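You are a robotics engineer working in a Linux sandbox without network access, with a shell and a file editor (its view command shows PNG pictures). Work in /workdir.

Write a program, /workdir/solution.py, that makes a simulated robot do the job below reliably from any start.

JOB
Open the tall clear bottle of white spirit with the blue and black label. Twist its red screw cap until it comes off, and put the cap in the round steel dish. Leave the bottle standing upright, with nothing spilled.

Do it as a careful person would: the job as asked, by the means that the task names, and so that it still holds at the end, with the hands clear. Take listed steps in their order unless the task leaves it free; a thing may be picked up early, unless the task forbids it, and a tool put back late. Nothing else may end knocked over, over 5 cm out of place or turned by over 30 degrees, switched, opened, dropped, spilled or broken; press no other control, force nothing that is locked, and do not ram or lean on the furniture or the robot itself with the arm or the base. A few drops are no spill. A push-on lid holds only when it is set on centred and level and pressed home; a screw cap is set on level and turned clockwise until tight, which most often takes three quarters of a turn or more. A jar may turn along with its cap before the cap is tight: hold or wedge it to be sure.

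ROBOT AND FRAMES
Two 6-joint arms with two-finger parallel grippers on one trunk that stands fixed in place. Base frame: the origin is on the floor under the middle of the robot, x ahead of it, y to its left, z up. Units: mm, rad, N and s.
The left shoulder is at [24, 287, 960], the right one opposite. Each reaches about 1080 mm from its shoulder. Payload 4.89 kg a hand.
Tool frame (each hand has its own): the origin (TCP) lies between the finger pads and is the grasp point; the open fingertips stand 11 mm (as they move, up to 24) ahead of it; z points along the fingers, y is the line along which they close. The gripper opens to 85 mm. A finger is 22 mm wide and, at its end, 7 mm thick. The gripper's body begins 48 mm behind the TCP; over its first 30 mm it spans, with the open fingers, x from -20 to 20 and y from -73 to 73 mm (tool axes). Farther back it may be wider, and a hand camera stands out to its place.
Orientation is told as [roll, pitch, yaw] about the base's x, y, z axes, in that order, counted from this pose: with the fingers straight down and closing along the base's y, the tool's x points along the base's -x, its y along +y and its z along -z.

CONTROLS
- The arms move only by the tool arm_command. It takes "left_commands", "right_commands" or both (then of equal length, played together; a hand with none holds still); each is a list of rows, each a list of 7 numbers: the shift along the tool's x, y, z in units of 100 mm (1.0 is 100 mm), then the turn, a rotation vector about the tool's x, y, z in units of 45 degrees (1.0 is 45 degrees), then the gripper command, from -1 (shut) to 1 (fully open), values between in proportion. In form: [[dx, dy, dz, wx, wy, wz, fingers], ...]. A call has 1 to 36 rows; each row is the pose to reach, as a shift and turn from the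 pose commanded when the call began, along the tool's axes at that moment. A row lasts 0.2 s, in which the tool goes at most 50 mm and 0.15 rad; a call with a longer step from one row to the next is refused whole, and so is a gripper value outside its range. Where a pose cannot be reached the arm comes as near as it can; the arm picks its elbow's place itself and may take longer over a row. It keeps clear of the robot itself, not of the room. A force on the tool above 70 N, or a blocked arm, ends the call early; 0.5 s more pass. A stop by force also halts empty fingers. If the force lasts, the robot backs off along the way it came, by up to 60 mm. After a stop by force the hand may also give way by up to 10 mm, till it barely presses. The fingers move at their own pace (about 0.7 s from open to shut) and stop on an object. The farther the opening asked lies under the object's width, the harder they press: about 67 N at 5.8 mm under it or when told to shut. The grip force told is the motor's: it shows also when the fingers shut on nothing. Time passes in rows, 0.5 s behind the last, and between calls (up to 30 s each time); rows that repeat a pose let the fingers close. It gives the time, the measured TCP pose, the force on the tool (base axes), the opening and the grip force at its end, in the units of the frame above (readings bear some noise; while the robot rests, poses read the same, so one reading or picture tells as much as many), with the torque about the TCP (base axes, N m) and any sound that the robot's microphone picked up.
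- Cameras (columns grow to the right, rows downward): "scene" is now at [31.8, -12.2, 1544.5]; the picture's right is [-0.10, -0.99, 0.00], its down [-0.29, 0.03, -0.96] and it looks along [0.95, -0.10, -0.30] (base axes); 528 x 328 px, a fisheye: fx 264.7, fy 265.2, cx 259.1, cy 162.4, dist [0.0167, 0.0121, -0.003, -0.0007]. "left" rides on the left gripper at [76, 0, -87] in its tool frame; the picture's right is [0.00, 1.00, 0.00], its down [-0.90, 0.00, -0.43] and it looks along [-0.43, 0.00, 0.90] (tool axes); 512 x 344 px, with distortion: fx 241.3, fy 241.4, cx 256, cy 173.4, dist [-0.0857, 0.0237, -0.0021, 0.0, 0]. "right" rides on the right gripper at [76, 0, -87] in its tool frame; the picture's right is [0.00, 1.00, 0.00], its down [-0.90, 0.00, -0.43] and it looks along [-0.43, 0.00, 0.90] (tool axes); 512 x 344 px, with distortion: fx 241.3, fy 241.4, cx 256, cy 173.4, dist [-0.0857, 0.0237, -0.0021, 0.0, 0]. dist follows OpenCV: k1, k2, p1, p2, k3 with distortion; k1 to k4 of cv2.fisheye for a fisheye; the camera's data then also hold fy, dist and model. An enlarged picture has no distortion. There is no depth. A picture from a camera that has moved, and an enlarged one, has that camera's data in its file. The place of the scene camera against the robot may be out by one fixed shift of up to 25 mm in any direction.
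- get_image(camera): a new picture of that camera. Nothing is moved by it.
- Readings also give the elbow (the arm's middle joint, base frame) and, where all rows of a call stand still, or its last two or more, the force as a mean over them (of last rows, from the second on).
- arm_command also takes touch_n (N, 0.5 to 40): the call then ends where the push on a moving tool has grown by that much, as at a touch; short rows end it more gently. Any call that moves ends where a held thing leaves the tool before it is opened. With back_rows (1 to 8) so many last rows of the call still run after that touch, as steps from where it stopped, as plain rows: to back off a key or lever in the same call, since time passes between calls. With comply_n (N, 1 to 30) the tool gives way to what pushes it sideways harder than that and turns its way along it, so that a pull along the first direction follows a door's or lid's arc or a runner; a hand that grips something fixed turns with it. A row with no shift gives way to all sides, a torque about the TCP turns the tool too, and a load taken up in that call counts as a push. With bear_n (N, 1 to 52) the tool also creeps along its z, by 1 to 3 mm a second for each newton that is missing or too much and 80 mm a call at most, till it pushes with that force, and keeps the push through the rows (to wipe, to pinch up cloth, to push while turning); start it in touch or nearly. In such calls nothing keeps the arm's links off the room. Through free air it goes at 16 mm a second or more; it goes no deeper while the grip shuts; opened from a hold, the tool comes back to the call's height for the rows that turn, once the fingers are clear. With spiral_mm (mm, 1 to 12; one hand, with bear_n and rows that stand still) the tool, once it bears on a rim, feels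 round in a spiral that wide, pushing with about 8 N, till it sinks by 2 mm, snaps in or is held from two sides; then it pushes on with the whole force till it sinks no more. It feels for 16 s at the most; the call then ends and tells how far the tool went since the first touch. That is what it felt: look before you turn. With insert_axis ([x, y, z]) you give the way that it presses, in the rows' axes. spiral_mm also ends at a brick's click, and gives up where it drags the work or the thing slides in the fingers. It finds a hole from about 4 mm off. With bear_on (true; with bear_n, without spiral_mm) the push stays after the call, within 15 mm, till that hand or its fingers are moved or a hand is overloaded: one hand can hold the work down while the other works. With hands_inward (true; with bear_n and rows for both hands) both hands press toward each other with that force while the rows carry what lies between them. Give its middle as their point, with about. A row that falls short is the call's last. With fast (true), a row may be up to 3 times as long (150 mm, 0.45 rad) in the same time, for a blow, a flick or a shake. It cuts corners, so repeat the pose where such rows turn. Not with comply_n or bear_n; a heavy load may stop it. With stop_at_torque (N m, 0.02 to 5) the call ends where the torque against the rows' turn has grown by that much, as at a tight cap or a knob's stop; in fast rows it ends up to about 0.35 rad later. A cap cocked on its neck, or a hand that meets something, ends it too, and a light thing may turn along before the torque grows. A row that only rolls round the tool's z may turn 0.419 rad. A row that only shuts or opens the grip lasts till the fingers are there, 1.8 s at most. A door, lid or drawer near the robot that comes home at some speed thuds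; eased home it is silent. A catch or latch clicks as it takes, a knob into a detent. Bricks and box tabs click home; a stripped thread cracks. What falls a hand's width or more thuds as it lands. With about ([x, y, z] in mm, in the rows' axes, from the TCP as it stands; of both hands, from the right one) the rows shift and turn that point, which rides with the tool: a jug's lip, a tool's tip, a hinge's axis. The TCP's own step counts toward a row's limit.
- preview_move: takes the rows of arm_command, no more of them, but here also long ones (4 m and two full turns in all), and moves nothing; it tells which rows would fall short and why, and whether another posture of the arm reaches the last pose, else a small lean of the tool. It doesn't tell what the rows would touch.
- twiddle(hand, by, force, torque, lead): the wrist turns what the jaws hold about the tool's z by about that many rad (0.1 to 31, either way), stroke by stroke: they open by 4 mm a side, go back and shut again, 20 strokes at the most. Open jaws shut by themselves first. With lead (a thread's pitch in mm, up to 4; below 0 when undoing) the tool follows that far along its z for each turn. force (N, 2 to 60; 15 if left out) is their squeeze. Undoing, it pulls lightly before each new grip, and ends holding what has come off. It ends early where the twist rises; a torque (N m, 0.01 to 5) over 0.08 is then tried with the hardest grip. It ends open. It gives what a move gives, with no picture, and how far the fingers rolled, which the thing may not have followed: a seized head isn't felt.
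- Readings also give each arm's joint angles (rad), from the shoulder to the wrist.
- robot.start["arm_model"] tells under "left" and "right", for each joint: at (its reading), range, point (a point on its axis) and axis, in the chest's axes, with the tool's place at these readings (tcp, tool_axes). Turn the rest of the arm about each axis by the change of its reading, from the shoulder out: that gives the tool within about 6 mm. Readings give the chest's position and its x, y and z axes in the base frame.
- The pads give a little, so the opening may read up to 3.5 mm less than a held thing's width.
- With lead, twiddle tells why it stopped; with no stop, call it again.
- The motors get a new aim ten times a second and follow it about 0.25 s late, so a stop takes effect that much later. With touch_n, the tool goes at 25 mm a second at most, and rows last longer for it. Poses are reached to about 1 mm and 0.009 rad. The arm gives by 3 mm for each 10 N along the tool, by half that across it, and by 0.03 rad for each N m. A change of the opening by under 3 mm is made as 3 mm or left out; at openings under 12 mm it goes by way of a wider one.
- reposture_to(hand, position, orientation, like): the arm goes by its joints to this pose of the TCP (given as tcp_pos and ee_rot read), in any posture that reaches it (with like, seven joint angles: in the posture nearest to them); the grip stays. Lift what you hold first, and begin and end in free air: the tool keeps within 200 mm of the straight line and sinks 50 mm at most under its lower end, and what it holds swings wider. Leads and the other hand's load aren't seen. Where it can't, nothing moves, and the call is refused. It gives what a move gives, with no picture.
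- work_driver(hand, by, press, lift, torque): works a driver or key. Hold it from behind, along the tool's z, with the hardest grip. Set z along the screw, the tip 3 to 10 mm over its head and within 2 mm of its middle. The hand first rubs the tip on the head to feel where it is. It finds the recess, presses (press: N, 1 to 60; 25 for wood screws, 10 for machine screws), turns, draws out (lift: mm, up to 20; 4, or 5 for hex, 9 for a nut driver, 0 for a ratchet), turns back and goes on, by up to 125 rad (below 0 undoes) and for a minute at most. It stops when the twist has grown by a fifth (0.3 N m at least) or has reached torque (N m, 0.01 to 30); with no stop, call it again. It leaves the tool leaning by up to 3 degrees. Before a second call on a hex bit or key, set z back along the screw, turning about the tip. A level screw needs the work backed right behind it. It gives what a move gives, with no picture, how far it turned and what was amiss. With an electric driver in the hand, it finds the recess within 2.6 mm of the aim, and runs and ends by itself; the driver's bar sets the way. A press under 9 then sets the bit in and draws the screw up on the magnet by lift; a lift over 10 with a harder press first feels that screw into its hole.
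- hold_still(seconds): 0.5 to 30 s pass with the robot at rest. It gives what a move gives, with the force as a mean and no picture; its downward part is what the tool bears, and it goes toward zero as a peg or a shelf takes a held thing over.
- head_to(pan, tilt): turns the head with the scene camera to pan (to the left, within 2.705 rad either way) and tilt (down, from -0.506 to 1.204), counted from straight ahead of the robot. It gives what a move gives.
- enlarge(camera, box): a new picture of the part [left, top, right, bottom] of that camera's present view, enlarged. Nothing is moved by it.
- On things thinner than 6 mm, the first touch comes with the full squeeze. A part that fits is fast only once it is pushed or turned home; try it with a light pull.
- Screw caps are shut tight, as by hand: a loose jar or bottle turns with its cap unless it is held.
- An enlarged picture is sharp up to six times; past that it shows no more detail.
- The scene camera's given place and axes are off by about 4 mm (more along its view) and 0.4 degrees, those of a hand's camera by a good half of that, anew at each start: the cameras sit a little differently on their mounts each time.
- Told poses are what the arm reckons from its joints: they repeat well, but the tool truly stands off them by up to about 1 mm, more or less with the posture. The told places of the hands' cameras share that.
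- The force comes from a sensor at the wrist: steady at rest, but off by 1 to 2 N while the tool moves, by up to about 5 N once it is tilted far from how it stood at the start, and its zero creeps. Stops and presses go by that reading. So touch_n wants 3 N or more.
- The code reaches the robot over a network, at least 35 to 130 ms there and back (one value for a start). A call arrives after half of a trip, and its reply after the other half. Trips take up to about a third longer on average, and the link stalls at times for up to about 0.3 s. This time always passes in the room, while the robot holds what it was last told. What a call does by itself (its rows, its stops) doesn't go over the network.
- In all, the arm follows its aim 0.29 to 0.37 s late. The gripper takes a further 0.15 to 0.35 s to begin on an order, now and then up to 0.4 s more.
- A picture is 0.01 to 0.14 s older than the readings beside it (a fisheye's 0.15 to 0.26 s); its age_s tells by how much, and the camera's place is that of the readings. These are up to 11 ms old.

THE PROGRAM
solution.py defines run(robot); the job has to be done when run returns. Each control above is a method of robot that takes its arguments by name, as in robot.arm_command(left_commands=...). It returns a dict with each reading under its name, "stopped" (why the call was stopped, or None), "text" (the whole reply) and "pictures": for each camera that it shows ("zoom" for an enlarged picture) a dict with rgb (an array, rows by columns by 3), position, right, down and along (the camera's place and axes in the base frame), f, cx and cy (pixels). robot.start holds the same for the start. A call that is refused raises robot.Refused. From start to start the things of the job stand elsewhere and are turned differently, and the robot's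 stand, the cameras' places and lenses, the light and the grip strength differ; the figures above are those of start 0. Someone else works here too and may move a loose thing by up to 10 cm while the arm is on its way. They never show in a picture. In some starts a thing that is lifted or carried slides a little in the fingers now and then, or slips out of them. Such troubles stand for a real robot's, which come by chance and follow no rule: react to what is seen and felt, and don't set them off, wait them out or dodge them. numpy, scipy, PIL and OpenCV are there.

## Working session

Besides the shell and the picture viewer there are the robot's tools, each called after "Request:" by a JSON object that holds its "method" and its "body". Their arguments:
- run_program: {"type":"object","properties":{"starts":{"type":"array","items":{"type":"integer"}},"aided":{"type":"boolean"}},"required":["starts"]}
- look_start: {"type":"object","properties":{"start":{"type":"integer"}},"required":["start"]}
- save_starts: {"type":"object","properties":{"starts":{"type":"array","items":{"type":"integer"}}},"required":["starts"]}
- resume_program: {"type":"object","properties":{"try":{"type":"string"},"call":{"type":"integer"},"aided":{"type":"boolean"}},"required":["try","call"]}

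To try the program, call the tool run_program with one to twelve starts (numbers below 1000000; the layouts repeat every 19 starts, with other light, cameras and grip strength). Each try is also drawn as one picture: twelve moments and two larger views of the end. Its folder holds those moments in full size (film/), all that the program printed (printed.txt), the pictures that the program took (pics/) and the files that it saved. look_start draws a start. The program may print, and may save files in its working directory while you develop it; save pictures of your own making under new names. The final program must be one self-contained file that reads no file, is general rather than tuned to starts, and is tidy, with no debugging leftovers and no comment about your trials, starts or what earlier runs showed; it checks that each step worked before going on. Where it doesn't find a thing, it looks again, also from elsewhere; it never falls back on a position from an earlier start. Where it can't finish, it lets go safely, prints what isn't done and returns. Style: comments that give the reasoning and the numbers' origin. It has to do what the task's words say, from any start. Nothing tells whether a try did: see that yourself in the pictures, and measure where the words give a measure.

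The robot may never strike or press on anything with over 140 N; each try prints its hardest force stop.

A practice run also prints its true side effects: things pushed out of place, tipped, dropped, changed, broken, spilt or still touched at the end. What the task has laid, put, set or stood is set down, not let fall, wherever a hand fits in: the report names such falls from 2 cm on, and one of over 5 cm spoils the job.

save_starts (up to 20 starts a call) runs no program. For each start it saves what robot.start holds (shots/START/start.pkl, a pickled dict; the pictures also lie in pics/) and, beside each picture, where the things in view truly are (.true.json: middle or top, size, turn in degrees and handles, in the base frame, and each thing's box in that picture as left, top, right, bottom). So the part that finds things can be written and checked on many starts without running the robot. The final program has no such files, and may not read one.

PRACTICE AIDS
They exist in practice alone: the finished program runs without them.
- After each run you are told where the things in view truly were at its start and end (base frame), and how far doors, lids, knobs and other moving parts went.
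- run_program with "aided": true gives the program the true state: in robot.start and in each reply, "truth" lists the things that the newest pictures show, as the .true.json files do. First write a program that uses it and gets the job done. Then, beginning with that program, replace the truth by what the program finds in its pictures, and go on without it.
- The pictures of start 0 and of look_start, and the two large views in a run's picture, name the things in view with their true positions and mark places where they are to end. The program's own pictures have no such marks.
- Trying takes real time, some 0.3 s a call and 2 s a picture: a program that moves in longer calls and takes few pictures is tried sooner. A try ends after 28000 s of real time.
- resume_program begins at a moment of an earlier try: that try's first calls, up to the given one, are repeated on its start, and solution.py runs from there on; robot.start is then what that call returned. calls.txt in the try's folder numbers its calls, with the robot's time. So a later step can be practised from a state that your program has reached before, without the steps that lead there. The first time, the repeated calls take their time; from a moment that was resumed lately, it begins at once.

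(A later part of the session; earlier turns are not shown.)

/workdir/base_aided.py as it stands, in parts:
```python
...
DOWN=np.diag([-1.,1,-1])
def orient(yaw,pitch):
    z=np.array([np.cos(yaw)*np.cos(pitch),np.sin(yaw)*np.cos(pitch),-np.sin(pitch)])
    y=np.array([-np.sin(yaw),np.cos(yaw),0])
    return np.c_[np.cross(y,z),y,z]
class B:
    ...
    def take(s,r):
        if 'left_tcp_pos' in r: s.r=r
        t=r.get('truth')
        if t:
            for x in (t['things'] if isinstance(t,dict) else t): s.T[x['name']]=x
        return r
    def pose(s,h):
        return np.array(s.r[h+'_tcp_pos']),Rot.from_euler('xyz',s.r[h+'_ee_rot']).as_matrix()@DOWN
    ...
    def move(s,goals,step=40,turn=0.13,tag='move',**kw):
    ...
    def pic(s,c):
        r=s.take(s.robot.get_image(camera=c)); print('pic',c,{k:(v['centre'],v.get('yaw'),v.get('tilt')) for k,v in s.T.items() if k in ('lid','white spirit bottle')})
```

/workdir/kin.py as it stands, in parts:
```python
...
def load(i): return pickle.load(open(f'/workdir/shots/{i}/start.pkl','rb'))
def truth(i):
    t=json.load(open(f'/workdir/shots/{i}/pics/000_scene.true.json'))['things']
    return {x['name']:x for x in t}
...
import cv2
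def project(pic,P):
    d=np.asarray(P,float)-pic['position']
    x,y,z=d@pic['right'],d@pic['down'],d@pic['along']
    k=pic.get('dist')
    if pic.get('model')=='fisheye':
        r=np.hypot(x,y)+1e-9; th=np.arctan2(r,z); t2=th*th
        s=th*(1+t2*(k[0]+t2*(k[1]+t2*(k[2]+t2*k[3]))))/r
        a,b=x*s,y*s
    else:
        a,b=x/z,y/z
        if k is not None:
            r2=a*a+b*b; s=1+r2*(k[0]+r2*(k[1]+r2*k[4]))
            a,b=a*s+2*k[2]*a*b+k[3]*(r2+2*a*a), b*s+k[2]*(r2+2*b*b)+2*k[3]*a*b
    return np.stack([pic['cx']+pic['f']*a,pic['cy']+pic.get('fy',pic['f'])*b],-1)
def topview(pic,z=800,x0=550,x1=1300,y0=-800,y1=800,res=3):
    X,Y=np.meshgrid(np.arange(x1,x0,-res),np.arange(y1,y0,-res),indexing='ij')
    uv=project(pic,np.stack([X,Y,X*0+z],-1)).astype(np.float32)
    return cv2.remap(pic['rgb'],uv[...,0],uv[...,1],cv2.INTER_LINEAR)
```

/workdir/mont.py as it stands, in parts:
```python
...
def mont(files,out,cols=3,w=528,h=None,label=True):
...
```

```bash
cd /workdir; cp base_aided.py solution.py; python3 - <<'E'
k=open('kin.py').read()
open('solution.py','a').write(k[k.index('def project'):k.index('def topview')])
E
cat >> solution.py <<'E'
import pickle
def run(robot):
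    b=B(robot); b.show=lambda *a:None; D={}
    def snap(name,cam,box=None):
        r=b.take(robot.get_image(camera=cam) if box is None else robot.enlarge(camera=cam,box=[int(round(v)) for v in box]))
        p=r['pictures'][cam if box is None else 'zoom']
        D[name]=dict(pic=p,T={k:v for k,v in b.T.items() if k in('lid','white spirit bottle','steel parts dish')},left=b.pose('left'),right=b.pose('right')); return p
    def around(p,P,h):
        u,v=project(p,P); H,W=p['rgb'].shape[:2]
        u=min(max(u,h),W-h); v=min(max(v,h),H-h); return [u-h,v-h,u+h,v+h]
    b.take(robot.head_to(pan=-0.08,tilt=0.62))
    b.move({'left':([450,430,1220],DOWN),'right':([450,-480,1220],DOWN)})
    s=snap('scene','scene')
    snap('bench','scene',[150,60,380,240])
    c=np.array(b.T['white spirit bottle']['centre']); d=np.array(b.T['steel parts dish']['centre'])
    snap('cap_scene','scene',around(s,c+[0,0,50],45))
    snap('dish_scene','scene',around(s,d,55))
    h='left' if c[1]>-60 else 'right'; sg=1 if h=='left' else -1; D['holder']=h
    yaw=np.arctan2(c[1]-420*sg,c[0]-60); u=np.array([np.cos(yaw),np.sin(yaw),0]); R=orient(yaw,np.radians(20))
    for n,(back,up) in enumerate(((220,130),(140,10),(75,45))):
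        b.move({h:(np.r_[c[:2],925+up]-back*u,R)})
        p=snap('side%d'%n,h); c=np.array(b.T['white spirit bottle']['centre']); snap('side%dz'%n,h,around(p,c+[0,0,114],50))
    b.move({h:(np.r_[c[:2],1000]-220*u,R)})
    if h=='right': b.move({h:([600,-400,1150],DOWN)})
    a=np.arctan2(d[1]+420,d[0]-60)
    b.move({'right':(np.r_[d[:2]-[40,0],1100],orient(a,np.pi/2))}); snap('dish0','right'); snap('scene2','scene')
    pickle.dump(D,open('data.pkl','wb'))
E
```

```text
(no output)
```

Request:
{"method": "run_program", "body": {"starts": [19,20,21,22,23,24,25,26,27,28,29,30], "aided": true}}

```text
start 19: the program ran to its end; ended at 14 s after 19 calls; force stops 0; side effects: none; picture: runs/010_start19/film.png
truly, at the start (base frame, mm): white spirit bottle middle [766.0, -44.0, 921.0], turned 141.0 degrees; steel parts dish middle [825.0, -230.0, 821.0], turned 71.0 degrees; lid middle [766.0, -44.0, 1035.0], turned 141.0 degrees
truly, at the end (base frame, mm): white spirit bottle middle [766.0, -44.0, 921.0], turned 141.0 degrees; steel parts dish middle [825.0, -230.0, 821.0], turned 71.0 degrees; lid middle [766.0, -44.0, 1035.0], turned 141.0 degrees; sanding block middle [1025.0, -220.0, 815.0], turned -82.0 degrees; torn glue card middle [1056.0, -397.0, 800.0], turned -15.0 degrees
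truly, parts that move: spare bar clamp pad slides from -3 (shut) to 28 (open) mm: 0 at the start, 0 to 0 on the way, 0 at the end

start 20: the program ran to its end; ended at 16 s after 19 calls; force stops 0; side effects: none; picture: runs/010_start20/film.png
truly, at the start (base frame, mm): white spirit bottle middle [848.0, 130.0, 921.0], turned -97.0 degrees; steel parts dish middle [823.0, -143.0, 821.0], turned -150.0 degrees; lid middle [848.0, 130.0, 1035.0], turned -97.0 degrees
truly, at the end (base frame, mm): white spirit bottle middle [848.0, 130.0, 921.0], turned -97.0 degrees; steel parts dish middle [823.0, -143.0, 821.0], turned -150.0 degrees; lid middle [848.0, 130.0, 1035.0], turned -97.0 degrees; sanding block middle [1025.0, -270.0, 815.0], turned -82.0 degrees; spare bar clamp pad middle [1013.0, 169.0, 813.0], slid to 0.0 (shut -3.0, open 28.0); spare bar clamp screw handle middle [1013.0, 284.0, 813.0], turned to 0.0 degrees (shut -432.0, open 4032.0)
truly, parts that move: spare bar clamp screw handle turns from -432 (shut) to 4032 (open) degrees: 0 at the start, 0 to 0 on the way, 0 at the end; spare bar clamp pad slides from -3 (shut) to 28 (open) mm: 0 at the start, 0 to 0 on the way, 0 at the end; spare bar clamp clutch lever turns from 0 (shut) to 14 (open) degrees: -0 at the start, -0 to -0 on the way, -0 at the end; spare bar clamp jaw slides from 30 (shut) to 325 (open) mm: 60 at the start, 60 to 60 on the way, 60 at the end

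start 21: the program ran to its end; ended at 16 s after 19 calls; force stops 0; side effects: none; picture: runs/010_start21/film.png
truly, at the start (base frame, mm): white spirit bottle middle [920.0, 48.0, 921.0], turned 71.0 degrees; steel parts dish middle [865.0, -221.0, 821.0], turned 180.0 degrees
truly, at the end (base frame, mm): white spirit bottle middle [920.0, 48.0, 921.0], turned 71.0 degrees; steel parts dish middle [865.0, -221.0, 821.0], turned 180.0 degrees; lid middle [920.0, 48.0, 1035.0], turned 71.0 degrees; spare bar clamp pad middle [1013.0, 169.0, 813.0], slid to 0.0 (shut -3.0, open 28.0); sanding block middle [1025.0, -270.0, 815.0], turned -82.0 degrees; spare bar clamp screw handle middle [1013.0, 284.0, 813.0], turned to 0.0 degrees (shut -432.0, open 4032.0); spare bar clamp clutch lever middle [1057.0, 213.0, 813.0], turned to -0.0 degrees (shut 0.0, open 14.0); spare bar clamp jaw middle [1066.0, 197.0, 813.0], slid to 60.0 (shut 30.0, open 325.0); spare bar clamp middle [1053.0, 299.0, 813.0], turned -90.0 degrees; torn glue card middle [1056.0, -447.0, 800.0], turned -15.0 degrees; bar clamp screw handle middle [1164.0, -179.0, 813.0], turned to 0.0 degrees (shut -432.0, open 4032.0)
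truly, parts that move: spare bar clamp screw handle turns from -432 (shut) to 4032 (open) degrees: 0 at the start, 0 to 0 on the way, 0 at the end; spare bar clamp clutch lever turns from 0 (shut) to 14 (open) degrees: -0 at the start, -0 to -0 on the way, -0 at the end; spare bar clamp jaw slides from 30 (shut) to 325 (open) mm: 60 at the start, 60 to 60 on the way, 60 at the end; spare bar clamp pad slides from -3 (shut) to 28 (open) mm: 0 at the start, 0 to 0 on the way, 0 at the end; bar clamp screw handle turns from -432 (shut) to 4032 (open) degrees: 0 at the start, 0 to 0 on the way, 0 at the end

start 22: the program ran to its end; ended at 15 s after 19 calls; force stops 0; side effects: none; picture: runs/010_start22/film.png
truly, at the start (base frame, mm): white spirit bottle middle [858.0, 132.0, 921.0], turned 172.0 degrees; steel parts dish middle [794.0, -482.0, 821.0], turned 78.0 degrees; lid middle [858.0, 132.0, 1035.0], turned 172.0 degrees
truly, at the end (base frame, mm): white spirit bottle middle [858.0, 132.0, 921.0], turned 172.0 degrees; steel parts dish middle [794.0, -482.0, 821.0], turned 78.0 degrees; lid middle [858.0, 132.0, 1035.0], turned 172.0 degrees; glue cap middle [1075.0, -565.0, 867.0], turned -70.0 degrees; spare bar clamp pad middle [1013.0, 169.0, 813.0], slid to 0.0 (shut -3.0, open 28.0); spare bar clamp screw handle middle [1013.0, 284.0, 813.0], turned to 0.0 degrees (shut -432.0, open 4032.0); torn glue card middle [1056.0, -447.0, 800.0], turned -15.0 degrees; super glue bottle middle [1075.0, -565.0, 839.0], turned -70.0 degrees; spare bar clamp clutch lever middle [1057.0, 213.0, 813.0], turned to -0.0 degrees (shut 0.0, open 14.0); sanding block middle [1025.0, -270.0, 815.0], turned -82.0 degrees
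truly, parts that move: spare bar clamp pad slides from -3 (shut) to 28 (open) mm: 0 at the start, 0 to 0 on the way, 0 at the end; spare bar clamp screw handle turns from -432 (shut) to 4032 (open) degrees: 0 at the start, 0 to 0 on the way, 0 at the end; spare bar clamp clutch lever turns from 0 (shut) to 14 (open) degrees: -0 at the start, -0 to -0 on the way, -0 at the end; spare bar clamp jaw slides from 30 (shut) to 325 (open) mm: 60 at the start, 60 to 60 on the way, 60 at the end

start 23: the program ran to its end; ended at 18 s after 20 calls; force stops 0; side effects: none; picture: runs/010_start23/film.png
truly, at the start (base frame, mm): white spirit bottle middle [909.0, -102.0, 921.0], turned -167.0 degrees; steel parts dish middle [748.0, 32.0, 821.0], turned 21.0 degrees
truly, at the end (base frame, mm): white spirit bottle middle [909.0, -102.0, 921.0], turned -167.0 degrees; steel parts dish middle [748.0, 32.0, 821.0], turned 21.0 degrees; lid middle [909.0, -102.0, 1035.0], turned -167.0 degrees; spare bar clamp pad middle [963.0, 219.0, 813.0], slid to 0.0 (shut -3.0, open 28.0)
truly, parts that move: bar clamp screw handle turns from -432 (shut) to 4032 (open) degrees: 0 at the start, 0 to 0 on the way, 0 at the end; bar clamp pad slides from -3 (shut) to 28 (open) mm: 0 at the start, 0 to 0 on the way, 0 at the end; bar clamp clutch lever turns from 0 (shut) to 14 (open) degrees: -0 at the start, -0 to -0 on the way, -0 at the end; spare bar clamp pad slides from -3 (shut) to 28 (open) mm: 0 at the start, 0 to 0 on the way, 0 at the end; bar clamp jaw slides from 30 (shut) to 325 (open) mm: 122.5 at the start, 122.5 to 122.5 on the way, 122.5 at the end; spare bar clamp jaw slides from 30 (shut) to 325 (open) mm: 60 at the start, 60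 to 60 on the way, 60 at the end

start 24: the program ran to its end; ended at 16 s after 20 calls; force stops 0; side effects: none; picture: runs/010_start24/film.png
truly, at the start (base frame, mm): white spirit bottle middle [998.0, -101.0, 921.0], turned -91.0 degrees; steel parts dish middle [810.0, -184.0, 821.0], turned 117.0 degrees
truly, at the end (base frame, mm): white spirit bottle middle [998.0, -101.0, 921.0], turned -91.0 degrees; steel parts dish middle [810.0, -184.0, 821.0], turned 117.0 degrees; lid middle [998.0, -101.0, 1035.0], turned -91.0 degrees; sanding block middle [1025.0, -270.0, 815.0], turned -82.0 degrees
truly, parts that move: bar clamp screw handle turns from -432 (shut) to 4032 (open) degrees: 0 at the start, 0 to 0 on the way, 0 at the end; spare bar clamp pad slides from -3 (shut) to 28 (open) mm: 0 at the start, 0 to 0 on the way, 0 at the end; bar clamp pad slides from -3 (shut) to 28 (open) mm: 0 at the start, 0 to 0 on the way, 0 at the end; bar clamp clutch lever turns from 0 (shut) to 14 (open) degrees: -0 at the start, -0 to -0 on the way, -0 at the end; bar clamp jaw slides from 30 (shut) to 325 (open) mm: 122.5 at the start, 122.5 to 122.5 on the way, 122.5 at the end; spare bar clamp jaw slides from 30 (shut) to 325 (open) mm: 60 at the start, 60 to 60 on the way, 60 at the end; spare bar clamp clutch lever turns from 0 (shut) to 14 (open) degrees: -0 at the start, -0 to -0 on the way, -0 at the end; caliper slider slides from 0 (shut) to 150 (open) mm: 0 at the start, 0 to 0 on the way, 0 at the end

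start 25: the program ran to its end; ended at 17 s after 19 calls; force stops 0; side effects: none; picture: runs/010_start25/film.png
truly, at the start (base frame, mm): white spirit bottle middle [961.0, 75.0, 921.0], turned -5.0 degrees; steel parts dish middle [815.0, -131.0, 821.0], turned -139.0 degrees
truly, at the end (base frame, mm): white spirit bottle middle [961.0, 75.0, 921.0], turned -5.0 degrees; steel parts dish middle [815.0, -131.0, 821.0], turned -139.0 degrees; lid middle [961.0, 75.0, 1035.0], turned -5.0 degrees; sanding block middle [1025.0, -170.0, 815.0], turned -82.0 degrees; spare bar clamp jaw middle [1066.0, 297.0, 813.0], slid to 60.0 (shut 30.0, open 325.0); spare bar clamp middle [1053.0, 399.0, 813.0], turned -90.0 degrees
truly, parts that move: spare bar clamp pad slides from -3 (shut) to 28 (open) mm: 0 at the start, 0 to 0 on the way, 0 at the end; spare bar clamp clutch lever turns from 0 (shut) to 14 (open) degrees: -0 at the start, -0 to -0 on the way, -0 at the end; spare bar clamp jaw slides from 30 (shut) to 325 (open) mm: 60 at the start, 60 to 60 on the way, 60 at the end; spare bar clamp screw handle turns from -432 (shut) to 4032 (open) degrees: 0 at the start, 0 to 0 on the way, 0 at the end; bar clamp screw handle turns from -432 (shut) to 4032 (open) degrees: 0 at the start, 0 to 0 on the way, 0 at the end

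start 26: the program ran to its end; ended at 15 s after 19 calls; force stops 0; side effects: none; picture: runs/010_start26/film.png
truly, at the start (base frame, mm): white spirit bottle middle [808.0, 15.0, 921.0], turned 3.0 degrees; steel parts dish middle [826.0, -364.0, 821.0], turned 98.0 degrees; lid middle [808.0, 15.0, 1035.0], turned 3.0 degrees
truly, at the end (base frame, mm): white spirit bottle middle [808.0, 15.0, 921.0], turned 3.0 degrees; steel parts dish middle [826.0, -364.0, 821.0], turned 98.0 degrees; lid middle [808.0, 15.0, 1035.0], turned 3.0 degrees; sanding block middle [1025.0, -220.0, 815.0], turned -82.0 degrees; glue cap middle [1075.0, -515.0, 867.0], turned -70.0 degrees; torn glue card middle [1056.0, -397.0, 800.0], turned -15.0 degrees; super glue bottle middle [1075.0, -515.0, 839.0], turned -70.0 degrees
truly, parts that move: spare bar clamp pad slides from -3 (shut) to 28 (open) mm: 0 at the start, 0 to 0 on the way, 0 at the end; spare bar clamp clutch lever turns from 0 (shut) to 14 (open) degrees: -0 at the start, -0 to -0 on the way, -0 at the end; spare bar clamp screw handle turns from -432 (shut) to 4032 (open) degrees: 0 at the start, 0 to 0 on the way, 0 at the end; spare bar clamp jaw slides from 30 (shut) to 325 (open) mm: 60 at the start, 60 to 60 on the way, 60 at the end

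start 27: the program ran to its end; ended at 15 s after 19 calls; force stops 0; side effects: none; picture: runs/010_start27/film.png
truly, at the start (base frame, mm): white spirit bottle middle [885.0, 79.0, 921.0], turned 33.0 degrees; steel parts dish middle [884.0, -386.0, 821.0], turned 53.0 degrees
truly, at the end (base frame, mm): white spirit bottle middle [885.0, 79.0, 921.0], turned 33.0 degrees; steel parts dish middle [884.0, -386.0, 821.0], turned 53.0 degrees; lid middle [885.0, 79.0, 1035.0], turned 33.0 degrees; sanding block middle [1075.0, -270.0, 815.0], turned -82.0 degrees; torn glue card middle [1106.0, -447.0, 800.0], turned -15.0 degrees; glue cap middle [1125.0, -565.0, 867.0], turned -70.0 degrees; spare bar clamp pad middle [1063.0, 169.0, 813.0], slid to 0.0 (shut -3.0, open 28.0); super glue bottle middle [1125.0, -565.0, 839.0], turned -70.0 degrees; spare bar clamp screw handle middle [1063.0, 284.0, 813.0], turned to 0.0 degrees (shut -432.0, open 4032.0)
truly, parts that move: spare bar clamp pad slides from -3 (shut) to 28 (open) mm: 0 at the start, 0 to 0 on the way, 0 at the end; spare bar clamp screw handle turns from -432 (shut) to 4032 (open) degrees: 0 at the start, 0 to 0 on the way, 0 at the end; spare bar clamp clutch lever turns from 0 (shut) to 14 (open) degrees: -0 at the start, -0 to -0 on the way, -0 at the end; spare bar clamp jaw slides from 30 (shut) to 325 (open) mm: 60 at the start, 60 to 60 on the way, 60 at the end

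start 28: the program ran to its end; ended at 15 s after 19 calls; force stops 0; side effects: none; picture: runs/010_start28/film.png
truly, at the start (base frame, mm): white spirit bottle middle [831.0, 148.0, 921.0], turned -3.0 degrees; steel parts dish middle [848.0, -228.0, 821.0], turned -148.0 degrees; lid middle [831.0, 148.0, 1035.0], turned -3.0 degrees
truly, at the end (base frame, mm): white spirit bottle middle [831.0, 148.0, 921.0], turned -3.0 degrees; steel parts dish middle [848.0, -228.0, 821.0], turned -148.0 degrees; lid middle [831.0, 148.0, 1035.0], turned -3.0 degrees; sanding block middle [1025.0, -220.0, 815.0], turned -82.0 degrees; torn glue card middle [1056.0, -397.0, 800.0], turned -15.0 degrees; spare bar clamp pad middle [1013.0, 219.0, 813.0], slid to 0.0 (shut -3.0, open 28.0); spare bar clamp screw handle middle [1013.0, 334.0, 813.0], turned to 0.0 degrees (shut -432.0, open 4032.0)
truly, parts that move: spare bar clamp pad slides from -3 (shut) to 28 (open) mm: 0 at the start, 0 to 0 on the way, 0 at the end; spare bar clamp screw handle turns from -432 (shut) to 4032 (open) degrees: 0 at the start, 0 to 0 on the way, 0 at the end; spare bar clamp clutch lever turns from 0 (shut) to 14 (open) degrees: -0 at the start, -0 to -0 on the way, -0 at the end; spare bar clamp jaw slides from 30 (shut) to 325 (open) mm: 60 at the start, 60 to 60 on the way, 60 at the end

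start 29: the program ran to its end; ended at 16 s after 19 calls; force stops 0; side effects: none; picture: runs/010_start29/film.png
truly, at the start (base frame, mm): white spirit bottle middle [822.0, 148.0, 921.0], turned -83.0 degrees; steel parts dish middle [800.0, -54.0, 821.0], turned -100.0 degrees; lid middle [822.0, 148.0, 1035.0], turned -83.0 degrees
truly, at the end (base frame, mm): white spirit bottle middle [822.0, 148.0, 921.0], turned -83.0 degrees; steel parts dish middle [800.0, -54.0, 821.0], turned -100.0 degrees; lid middle [822.0, 148.0, 1035.0], turned -83.0 degrees; sanding block middle [1025.0, -220.0, 815.0], turned -82.0 degrees; spare bar clamp pad middle [1013.0, 219.0, 813.0], slid to 0.0 (shut -3.0, open 28.0)
truly, parts that move: spare bar clamp pad slides from -3 (shut) to 28 (open) mm: 0 at the start, 0 to 0 on the way, 0 at the end; spare bar clamp screw handle turns from -432 (shut) to 4032 (open) degrees: 0 at the start, 0 to 0 on the way, 0 at the end; spare bar clamp clutch lever turns from 0 (shut) to 14 (open) degrees: -0 at the start, -0 to -0 on the way, -0 at the end; spare bar clamp jaw slides from 30 (shut) to 325 (open) mm: 60 at the start, 60 to 60 on the way, 60 at the end

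start 30: the program ran to its end; ended at 16 s after 19 calls; force stops 0; side effects: none; picture: runs/010_start30/film.png
truly, at the start (base frame, mm): white spirit bottle middle [725.0, 42.0, 921.0], turned -16.0 degrees; steel parts dish middle [813.0, -270.0, 821.0], turned 123.0 degrees; lid middle [725.0, 42.0, 1035.0], turned -16.0 degrees
truly, at the end (base frame, mm): white spirit bottle middle [725.0, 42.0, 921.0], turned -16.0 degrees; steel parts dish middle [813.0, -270.0, 821.0], turned 123.0 degrees; lid middle [725.0, 42.0, 1035.0], turned -16.0 degrees; sanding block middle [975.0, -220.0, 815.0], turned -82.0 degrees; torn glue card middle [1006.0, -397.0, 800.0], turned -15.0 degrees; glue cap middle [1025.0, -515.0, 867.0], turned -70.0 degrees; super glue bottle middle [1025.0, -515.0, 839.0], turned -70.0 degrees
truly, parts that move: spare bar clamp pad slides from -3 (shut) to 28 (open) mm: 0 at the start, 0 to 0 on the way, 0 at the end; spare bar clamp screw handle turns from -432 (shut) to 4032 (open) degrees: 0 at the start, 0 to 0 on the way, 0 at the end; spare bar clamp clutch lever turns from 0 (shut) to 14 (open) degrees: -0 at the start, -0 to -0 on the way, -0 at the end; spare bar clamp jaw slides from 30 (shut) to 325 (open) mm: 60 at the start, 60 to 60 on the way, 60 at the end
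```

```bash
cd /workdir; ls runs/010_start19; python3 -c "
import pickle,glob,numpy as np; from mont import mont
ims=[]
for i in range(19,31,2):
    D=pickle.load(open(f'runs/010_start{i}/data.pkl','rb'))
    for k in ('bench','cap_scene','side0z','side1z','side2z','dish0'):
        ims.append(D[k]['pic']['rgb'][:,:,::-1].copy())
mont(ims,'m.png',6,270)
"
```

```text
calls.txt
data.pkl
film
film.png
pics
printed.txt
solution.py
```

View /workdir/m.png

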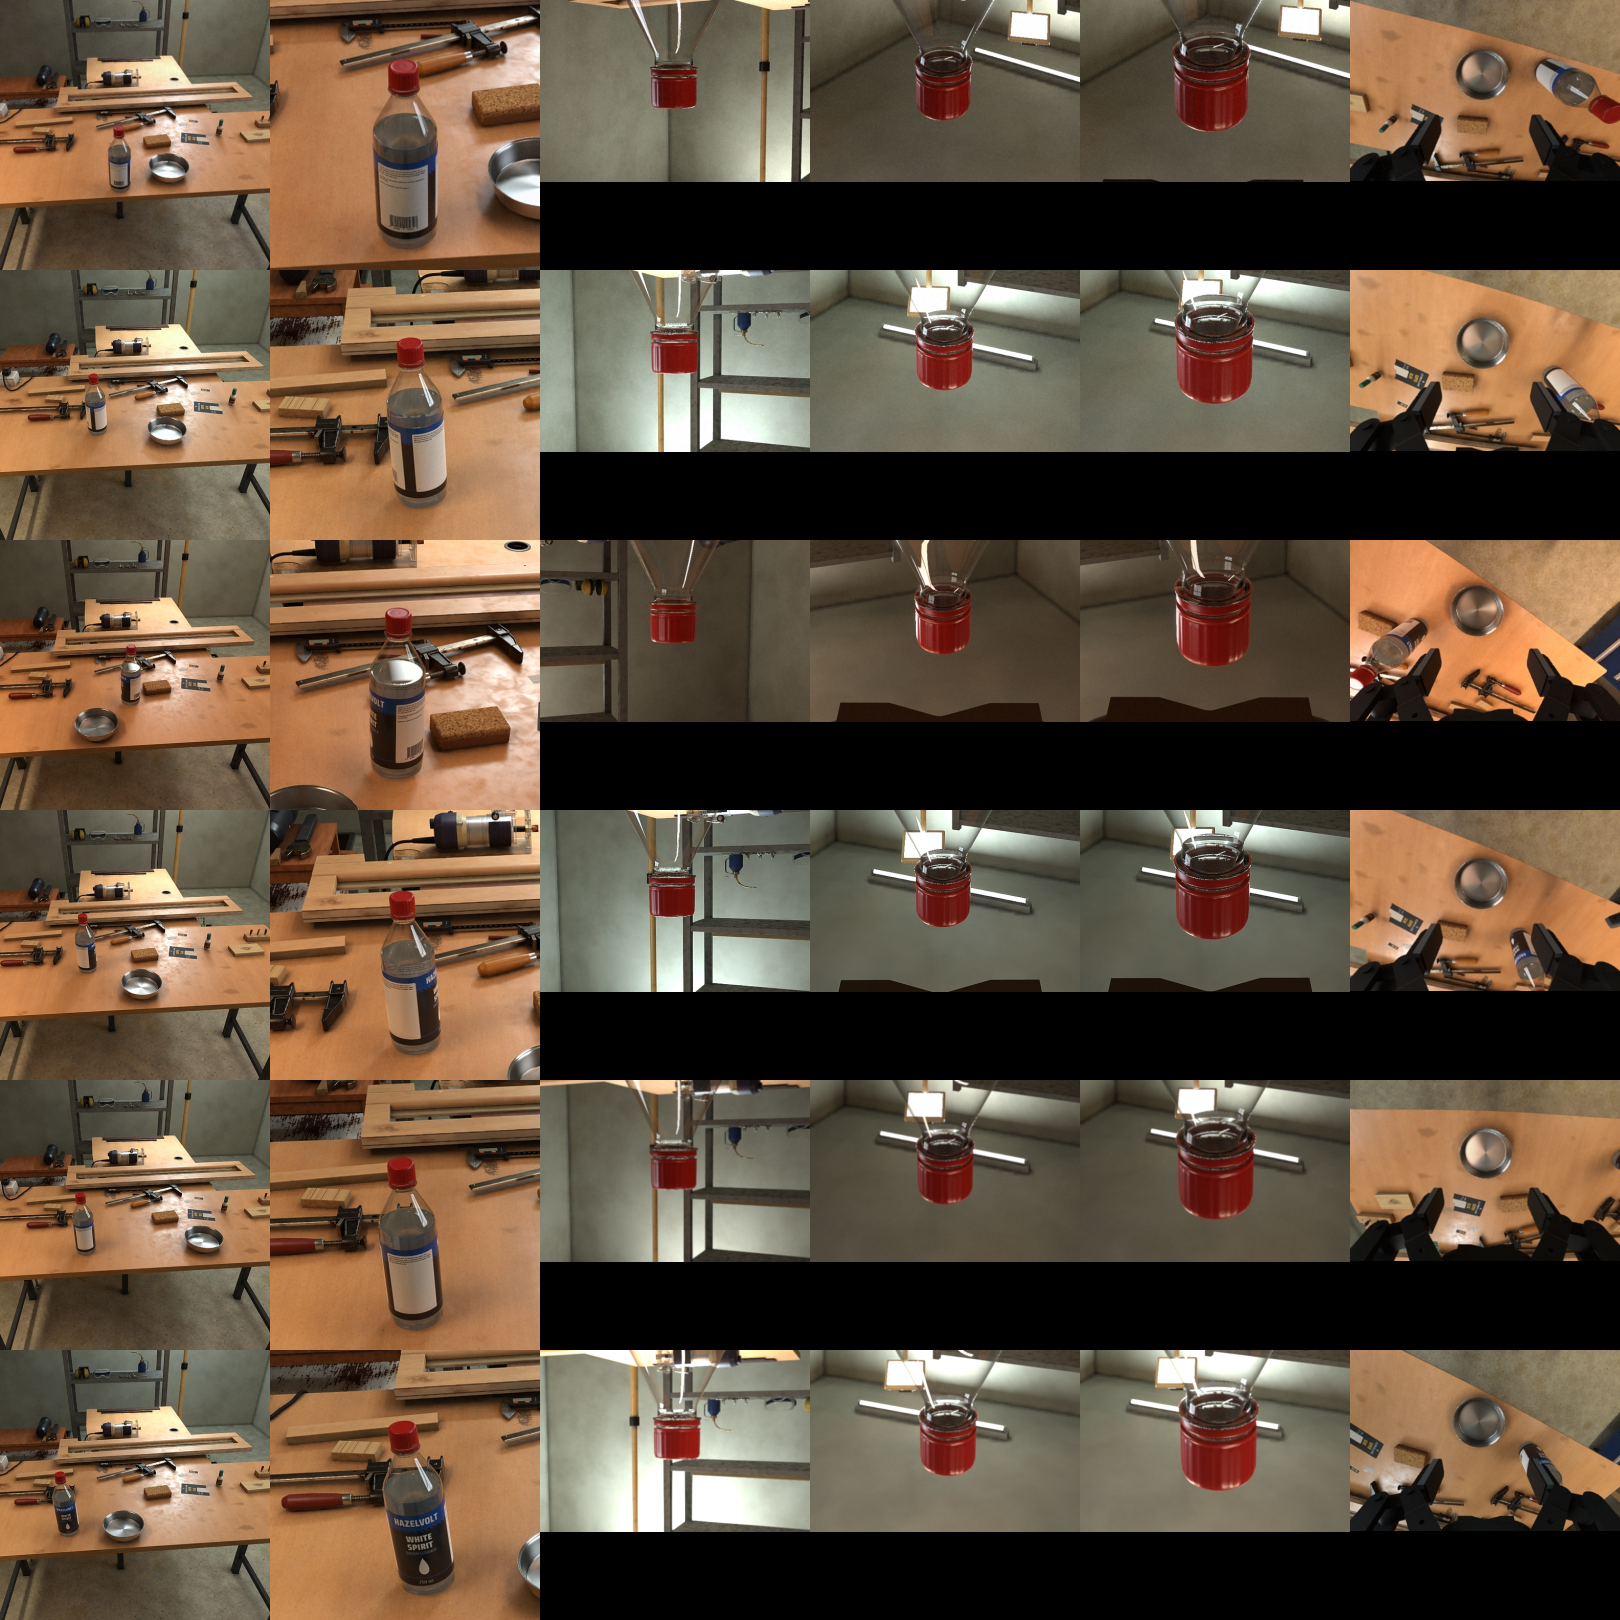

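```bash
cd /workdir; cat > t1.py <<'E'
import pickle,glob,numpy as np,cv2; from mont import mont
from kin import *
def redness(rgb):
    r,g,b=cv2.GaussianBlur(rgb.astype(np.float32),(0,0),0.8).transpose(2,0,1)
    return (r-np.maximum(g,b)-np.abs(g-b))/(r+20)
ims=[]
for i in (19,23,24,28):
    D=pickle.load(open(f'runs/010_start{i}/data.pkl','rb'))
    for k in ('bench','cap_scene'):
        ims.append(cv2.applyColorMap(np.clip(redness(D[k]['pic']['rgb'])*300,0,255).astype(np.uint8),cv2.COLORMAP_JET))
    d=D['scene']['T']['steel parts dish']['centre']
    for k in ('bench','dish0'):
        ims.append(topview(D[k]['pic'],842,d[0]-130,d[0]+130,d[1]-130,d[1]+130,1)[:,:,::-1].copy())
    ims.append(topview(D['bench']['pic'],800,600,1200,-300,300,2)[:,:,::-1].copy())
mont(ims,'m.png',5,300)
E
python3 t1.py
```

```text
(no output)
```

View /workdir/m.png

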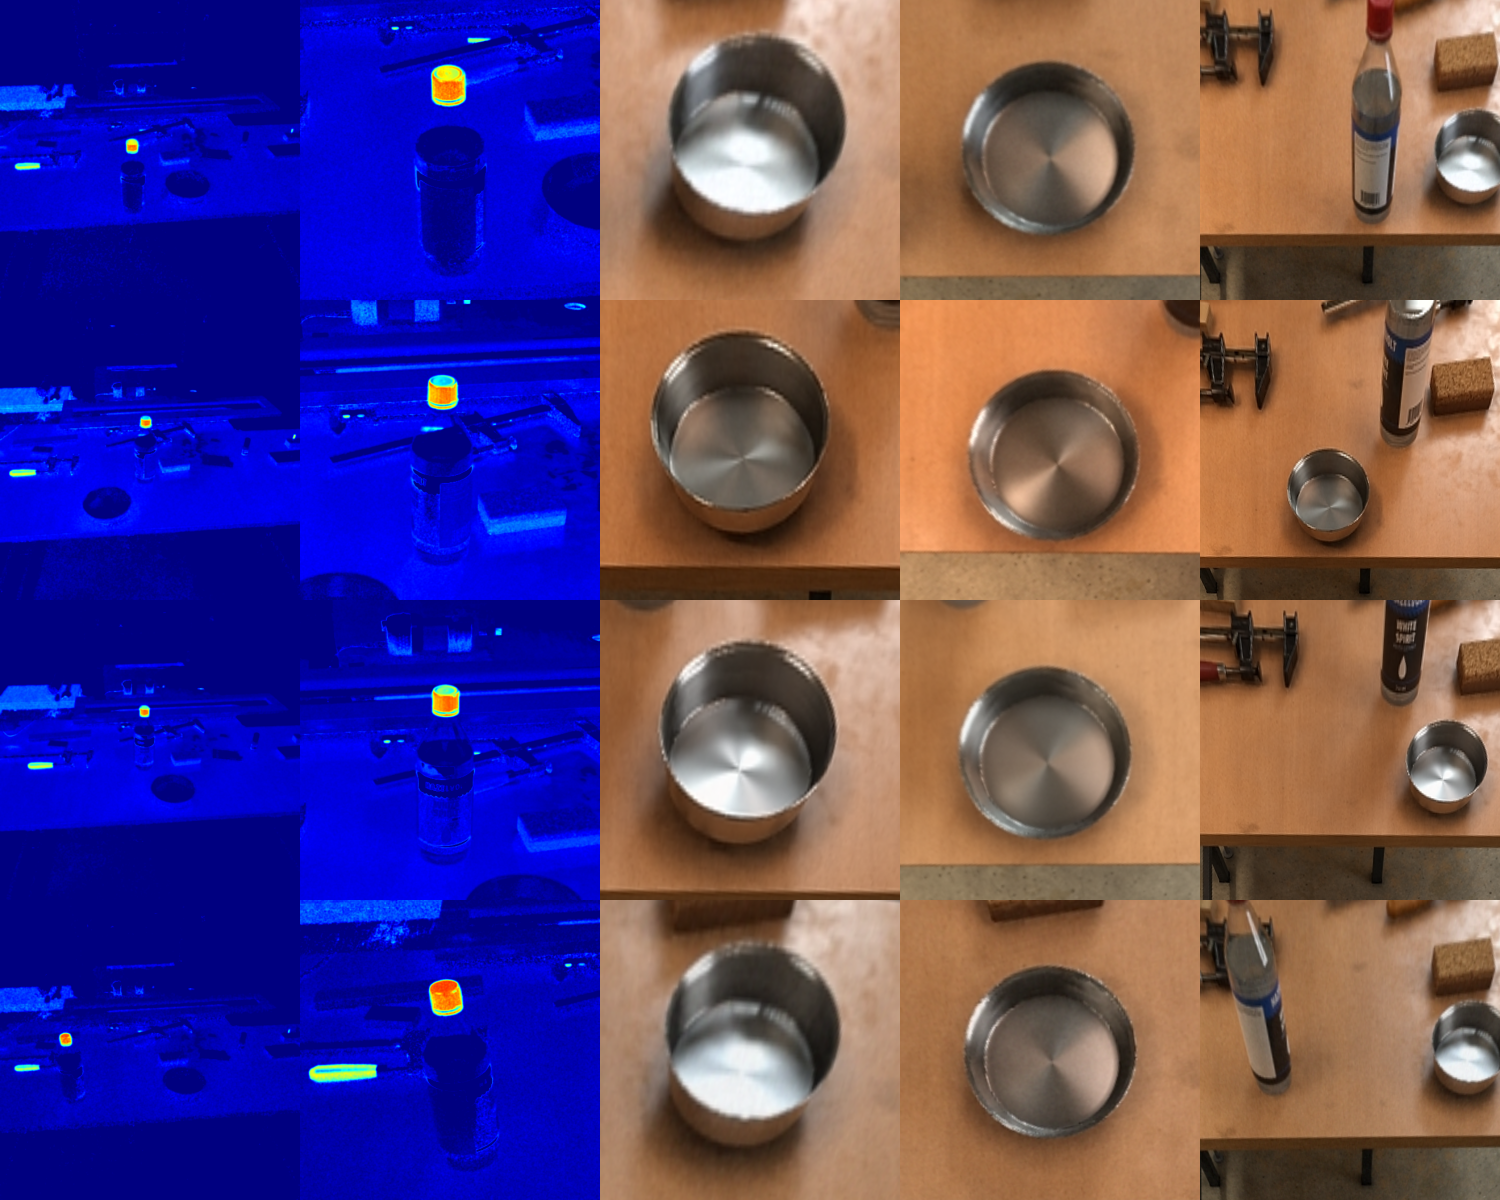

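```bash
cd /workdir; cat > t2.py <<'E'
import pickle,glob,numpy as np,cv2; from mont import mont
from kin import *
np.set_printoptions(precision=1,suppress=True,linewidth=200)
def redness(rgb):
    r,g,b=cv2.GaussianBlur(rgb.astype(np.float32),(0,0),0.8).transpose(2,0,1)
    return (r-np.maximum(g,b)-np.abs(g-b))/(r+20)
A=np.linspace(0,2*np.pi,48,endpoint=False); C=np.c_[np.cos(A),np.sin(A),0*A]
DIRS=C[::3,:2]
def model(rings): return np.vstack([C*r+[0,0,z] for r,z in rings])
def blob(pic,P,th=0.3):
    m=(redness(pic['rgb'])>th).astype(np.uint8)
    m=cv2.morphologyEx(m,cv2.MORPH_CLOSE,np.ones((9,9),np.uint8))
    cs,_=cv2.findContours(m,cv2.RETR_EXTERNAL,cv2.CHAIN_APPROX_NONE)
    uv=project(pic,P)
    c=max(cs,key=lambda c:cv2.pointPolygonTest(c,tuple(map(float,uv)),True))
    return c[:,0].astype(float)
def res(pic,c,P,M):
    k=np.linalg.norm(P-pic['position'])/pic['f']
    return k*((project(pic,M+P)@DIRS.T).max(0)-(c@DIRS.T).max(0)-0.5)
M=model([(16,0),(17.5,-2),(17.5,-27)])
if __name__=='__main__':
  R={}
  for i in range(19,31):
    D=pickle.load(open(f'runs/010_start{i}/data.pkl','rb'))
    t=np.array(D['side0']['T']['white spirit bottle']['centre'])+[0,0,125]
    Rt=D['side0'][D['holder']][1]; u=Rt[:,2]*[1,1,0]; u/=np.linalg.norm(u); F=np.array([u,Rt[:,1],[0,0,1]])
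    out=[];V=[]
    for k in ('cap_scene','side0z','side1z','side2z'):
        p=D[k]['pic']; c=blob(p,t-[0,0,10]); V.append((p,c))
        r=least_squares(lambda P:res(p,c,P,M),t,loss='soft_l1',f_scale=0.5)
        R.setdefault(k,[]).append(r.fun)
        out.append((F if k!='cap_scene' else np.array([p['along'],p['right'],p['down']]))@(r.x-t))
    r=least_squares(lambda P:np.concatenate([res(p,c,P,M) for p,c in V[1:]]),t,loss='soft_l1',f_scale=0.5)
    print(i,D['holder'][0],*out,'joint',F@(r.x-t))
  for k in R: print(k,np.mean(R[k],0))
E
python3 t2.py
```

```text
19 l [-19.   -2.1 -15. ] [ 9.7 -0.7  0.1] [15.  -0.6  9.4] [ 1.4 -1.4  0.1] joint [ 1.  -1.1 -0.1]
20 l [ -6.6  -5.3 -14.3] [ 8.4 -1.2 -2.8] [11.6 -0.1  3.5] [ 8.4 -0.4  1.5] joint [ 2.1 -0.5 -2.9]
21 l [-17.8   9.1 -16.8] [-1.3 -0.3 -4. ] [ 0.6  0.  -0.1] [-6.  -0.1 -4.5] joint [-5.6 -0.2 -4.2]
22 l [-14.1  -5.1 -18.1] [ 1.6 -0.  -3. ] [ 0.7  0.1 -0.2] [-4.4 -0.  -3.6] joint [-3.8  0.  -3.2]
23 r [ -3.1  -6.9 -17.5] [ 5.1 -0.5 -3.3] [-1.5 -1.  -5.3] [-1.2 -0.7 -4.3] joint [ 0.7 -0.7 -3.5]
24 r [-14.6  -4.3 -11.1] [3.4 5.2 0.8] [8.9 6.1 7.6] [2.  5.2 2.8] joint [-1.   5.3  0.8]
25 l [-11.7  -3.8  -3.2] [ 6.6 -2.  -1. ] [11.2 -0.4  5.2] [ 0.8 -1.3 -1.9] joint [ 1.6 -1.3 -1.2]
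26 l [-7.6 -2.5 -3.7] [ 9.6  1.  -1.3] [19.2  1.  10.5] [9.6 1.3 4.5] joint [ 1.2  0.9 -1.3]
27 l [-23.9  -1.8  -4.4] [ 4.8 -1.   1.3] [17.5 -0.2 14.7] [-2.1  0.2  0.7] joint [-1.9 -0.1  1. ]
28 l [-2.3 -3.4 -8.9] [ 3.9  2.9 -1.9] [ 1.9  3.  -0.1] [-2.4  2.1 -2.7] joint [-1.1  2.7 -2. ]
29 l [-9.3  0.2 -7.9] [4.6 1.  0.8] [24.8  2.  20.8] [-2.3  1.8  1.3] joint [-3.4  1.6  0.6]
30 l [ -3.2  -3.2 -12.1] [12.7 -0.2  0.2] [20.6  0.3 11.9] [14.5  0.6  8.4] joint [ 3.  -0.   0.2]
cap_scene [ 0.3  0.1 -0.1 -0.4 -0.1 -0.4  0.1  0.3  0.6  0.3 -0.2 -0.3 -0.5 -0.3  0.3  0.7]
side0z [ 0.3  0.4 -0.1 -0.4 -0.6 -0.2  0.1  0.6  0.1  0.2  0.1 -0.3 -0.6 -0.4  0.1  0.3]
side1z [-0.5  0.7  0.3  0.4  0.2  0.1 -0.4 -0.4 -1.  -0.2  1.3  3.4  4.7  0.2 -1.3 -1.2]
side2z [-0.1  0.9  0.3  0.1 -0.  -0.  -0.2  0.2 -0.5 -0.3  0.6  2.7  4.7 -0.1 -1.3 -1. ]
```

```bash
cd /workdir; cat > t3.py <<'E'
from t2 import *
def flat(pic,z,xs,ys):
    X,Y=np.meshgrid(xs,ys,indexing='ij')
    uv=project(pic,np.stack([X,Y,X*0+z],-1)).astype(np.float32)
    return cv2.remap(pic['rgb'],uv[...,0],uv[...,1],cv2.INTER_LINEAR).astype(np.float32)
def warmth(im): return (im[...,0]-im[...,2])/(im[...,0]+im[...,2]+20)
def dish(pic,z,c,half):
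    xs=c[0]+np.arange(-half[0]-90,half[0]+90,3.); ys=c[1]+np.arange(-half[1]-90,half[1]+90,3.)
    w=warmth(flat(pic,z,xs,ys)); w=np.clip(w/np.percentile(w,85),0.3,0.85)/0.55
    r=np.hypot(*np.mgrid[-30:31,-30:31])*3
    o=((r>75)&(r<86)).astype(np.float32); i=((r>62)&(r<73)).astype(np.float32)
    s=cv2.filter2D(w,-1,o/o.sum()-i/i.sum())[30:-30,30:-30]
    a,b=np.unravel_index(s.argmax(),s.shape); best=s[a,b]
    s2=s.copy(); s2[max(0,a-15):a+15,max(0,b-15):b+15]=0
    return np.array([xs[a+30],ys[b+30]]),best,s2.max()
if __name__=='__main__':
  for i in range(19,31):
    D=pickle.load(open(f'runs/010_start{i}/data.pkl','rb'))
    d=np.array(D['scene']['T']['steel parts dish']['centre']); out=[]
    t=np.array(D['side0']['T']['white spirit bottle']['centre'])+[0,0,125]
    p=D['cap_scene']['pic']; c=blob(p,t-[0,0,10]); r=least_squares(lambda P:res(p,c,P,M),t,loss='soft_l1',f_scale=0.5)
    sh=t-r.x; ray=(t-p['position'])/np.linalg.norm(t-p['position']); sh-=ray*(sh@ray)
    for k,h,cc in (('scene',(350,700),(850,0)),('dish_scene',(120,120),d),('dish0',(120,120),d),('scene2',(350,700),(850,0))):
        p=dict(D[k]['pic'])
        if k!='dish0': p['position']=p['position']+sh
        xy,s,s2=dish(p,842,cc,h); out.append('%s %.2f/%.2f'%(xy-d[:2],s,s2))
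    p=dict(D['bench']['pic']); p['position']=p['position']+sh
    xs=np.arange(500,1250,3.); ys=np.arange(-300,300,3.)
    im=flat(p,800,xs,ys); w=np.median(warmth(im),1); l=np.log(np.median(im.sum(2),1)+30)
    e=np.argmax((w[3:]-w[:-3])[:110]); e2=e+4+np.argmax((l[3:]-l[:-3])[e+4:e+20])
    san=D['dish0']['T']
    p=D['cap_scene']['pic']; P=np.vstack([C*38+t+[0,0,-h] for h in (90,140)]); m=np.zeros(p['rgb'].shape[:2],np.uint8)
    cv2.fillConvexPoly(m,cv2.convexHull(project(p,P-sh).astype(np.int32)),1); px=p['rgb'][m>0].astype(float)
    print(i,*out,'edge',xs[e]+4.5,xs[e2]+4.5,'%.2f'%(l[e2+3]-l[e2]),'blue %.2f'%np.mean(px[:,2]>1.3*px[:,0]+10))
E
python3 t3.py
```

```text
19 [-7.  7.] 0.28/0.20 [-3.  0.] 0.39/0.17 [0. 3.] 0.76/0.10 [-7. 10.] 0.30/0.27 edge 687.5 711.5 0.79 blue 0.09
20 [-5.  1.] 0.30/0.23 [-3.  0.] 0.46/0.17 [-6.  0.] 0.85/0.09 [-2.  7.] 0.32/0.29 edge 690.5 714.5 0.88 blue 0.12
21 [-5. 10.] 0.29/0.21 [-6.  0.] 0.47/0.12 [0. 0.] 0.76/0.10 [-44. 628.] 0.33/0.29 edge 684.5 708.5 0.87 blue 0.08
22 [ 3. -2.] 0.45/0.24 [3. 0.] 0.79/0.09 [-3.  3.] 0.77/0.10 [6. 1.] 0.44/0.29 edge 690.5 717.5 0.84 blue 0.07
23 [1. 6.] 0.51/0.22 [-3.  3.] 0.80/0.09 [-6. -3.] 0.64/0.08 [1. 6.] 0.51/0.18 edge 642.5 663.5 0.94 blue 0.07
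24 [-4. 12.] 0.40/0.23 [-3.  3.] 0.46/0.17 [-3.  6.] 0.81/0.09 [-4. 12.] 0.39/0.21 edge 690.5 711.5 0.80 blue 0.12
25 [-3. 10.] 0.37/0.23 [-6.  0.] 0.51/0.15 [0. 3.] 0.73/0.10 [-3.  7.] 0.39/0.32 edge 687.5 711.5 0.88 blue 0.10
26 [-5.  0.] 0.32/0.20 [-3.  0.] 0.60/0.16 [0. 0.] 0.74/0.08 [-5.  0.] 0.32/0.31 edge 687.5 711.5 0.85 blue 0.10
27 [-9. -5.] 0.27/0.24 [-6. -6.] 0.49/0.19 [-3.  0.] 0.79/0.08 [-138.  838.] 0.34/0.29 edge 735.5 759.5 0.92 blue 0.08
28 [0. 8.] 0.28/0.21 [0. 0.] 0.50/0.14 [-3.  0.] 0.83/0.09 [0. 8.] 0.30/0.28 edge 690.5 714.5 0.82 blue 0.12
29 [0. 5.] 0.50/0.20 [ 0. -3.] 0.64/0.08 [-3. -3.] 0.89/0.09 [0. 5.] 0.50/0.28 edge 687.5 714.5 0.79 blue 0.16
30 [2. 8.] 0.27/0.20 [-3.  0.] 0.47/0.16 [0. 0.] 0.67/0.11 [-289.  743.] 0.30/0.26 edge 642.5 666.5 0.93 blue 0.08
```

```bash
cd /workdir; cat > t4.py <<'E'
from t3 import *
import time
def dish(pic,z,c,half):
    xs=c[0]+np.arange(-half[0]-90,half[0]+90,3.); ys=c[1]+np.arange(-half[1]-90,half[1]+90,3.)
    w=cv2.GaussianBlur(warmth(flat(pic,z,xs,ys)),(0,0),0.8)
    def at(r,d):
        i,j=np.round(d[:2]*r/3).astype(int)+30
        return w[i:i+len(xs)-60,j:j+len(ys)-60]
    s=np.mean([np.clip((at(81,d)-at(68,d))/0.08,-1,1) for d in C],0)
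    s=cv2.GaussianBlur(s,(0,0),1.0)
    a,b=np.unravel_index(s.argmax(),s.shape); best=s[a,b]
    s2=s.copy(); s2[max(0,a-15):a+15,max(0,b-15):b+15]=0
    return np.array([xs[a+30],ys[b+30]]),best,s2.max()
for i in range(19,31):
    D=pickle.load(open(f'runs/010_start{i}/data.pkl','rb'))
    d=np.array(D['scene']['T']['steel parts dish']['centre']); out=[]
    t=np.array(D['side0']['T']['white spirit bottle']['centre'])+[0,0,125]
    p=D['cap_scene']['pic']; c=blob(p,t-[0,0,10]); r=least_squares(lambda P:res(p,c,P,M),t,loss='soft_l1',f_scale=0.5)
    sh=t-r.x; ray=(t-p['position'])/np.linalg.norm(t-p['position']); sh-=ray*(sh@ray)
    for k,h,cc in (('scene',(350,700),(850,0)),('dish_scene',(120,120),d),('dish0',(120,120),d),('scene2',(350,700),(850,0))):
        p=dict(D[k]['pic'])
        if k!='dish0': p['position']=p['position']+sh
        xy,s,s2=dish(p,842,cc,h); out.append('%s %.2f/%.2f'%(xy-d[:2],s,s2))
    print(i,*out)
o=[]
for i in range(19):
    d=np.array(truth(i)['steel parts dish']['centre']); xy,s,s2=dish(load(i)['pictures']['scene'],842,(850,0),(350,700)); o.append('%d:%.0f %.2f/%.2f'%(i,np.linalg.norm(xy-d[:2]),s,s2))
print(*o,sep=' | ')
E
time python3 t4.py
```

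```text
19 [-10.  13.] 0.61/0.48 [ 0. -6.] 0.76/0.38 [0. 0.] 0.97/0.30 [-229.  616.] 0.69/0.65
20 [-8. 16.] 0.57/0.57 [ 0. -3.] 0.74/0.31 [-6.  0.] 0.99/0.16 [-155.  652.] 0.71/0.61
21 [-2. 10.] 0.72/0.56 [-6. -3.] 0.79/0.35 [0. 0.] 0.98/0.21 [-62. 631.] 0.71/0.66
22 [3. 4.] 0.82/0.66 [ 6. -3.] 0.98/0.28 [0. 3.] 0.98/0.18 [0. 4.] 0.83/0.69
23 [-5.  9.] 0.86/0.53 [0. 3.] 0.99/0.37 [-3. -3.] 0.98/0.16 [-8.  9.] 0.86/0.53
24 [-7. 15.] 0.76/0.44 [-3.  0.] 0.80/0.34 [-3.  3.] 0.98/0.21 [-7. 15.] 0.74/0.51
25 [ 0. 13.] 0.69/0.51 [-3. -3.] 0.71/0.33 [0. 0.] 0.97/0.25 [ 36. 562.] 0.71/0.68
26 [ 4. -6.] 0.67/0.51 [-3. -3.] 0.95/0.35 [ 0. -3.] 0.97/0.21 [ 7. -6.] 0.69/0.69
27 [  0. -11.] 0.53/0.50 [-3. -6.] 0.83/0.41 [-3.  0.] 0.99/0.23 [-156.  838.] 0.71/0.55
28 [3. 8.] 0.60/0.47 [ 3. -6.] 0.81/0.32 [-3.  0.] 0.99/0.27 [-219.  752.] 0.73/0.64
29 [-3.  5.] 0.79/0.48 [ 0. -6.] 0.93/0.37 [-3. -3.] 0.98/0.17 [-6.  5.] 0.79/0.70
30 [239. -10.] 0.48/0.46 [ 0. -3.] 0.67/0.45 [0. 0.] 0.97/0.22 [-298.  737.] 0.60/0.51
0:4 0.69/0.53 | 1:27 0.54/0.47 | 2:21 0.70/0.57 | 3:6 0.80/0.64 | 4:6 0.86/0.47 | 5:21 0.61/0.45 | 6:7 0.71/0.52 | 7:7 0.61/0.52 | 8:24 0.61/0.49 | 9:15 0.76/0.51 | 10:16 0.77/0.45 | 11:30 0.51/0.49 | 12:24 0.66/0.44 | 13:13 0.61/0.44 | 14:15 0.51/0.46 | 15:22 0.83/0.51 | 16:57 0.49/0.49 | 17:23 0.72/0.57 | 18:24 0.56/0.44
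real	0m1.268s
user	0m1.321s
sys	0m0.141s
```

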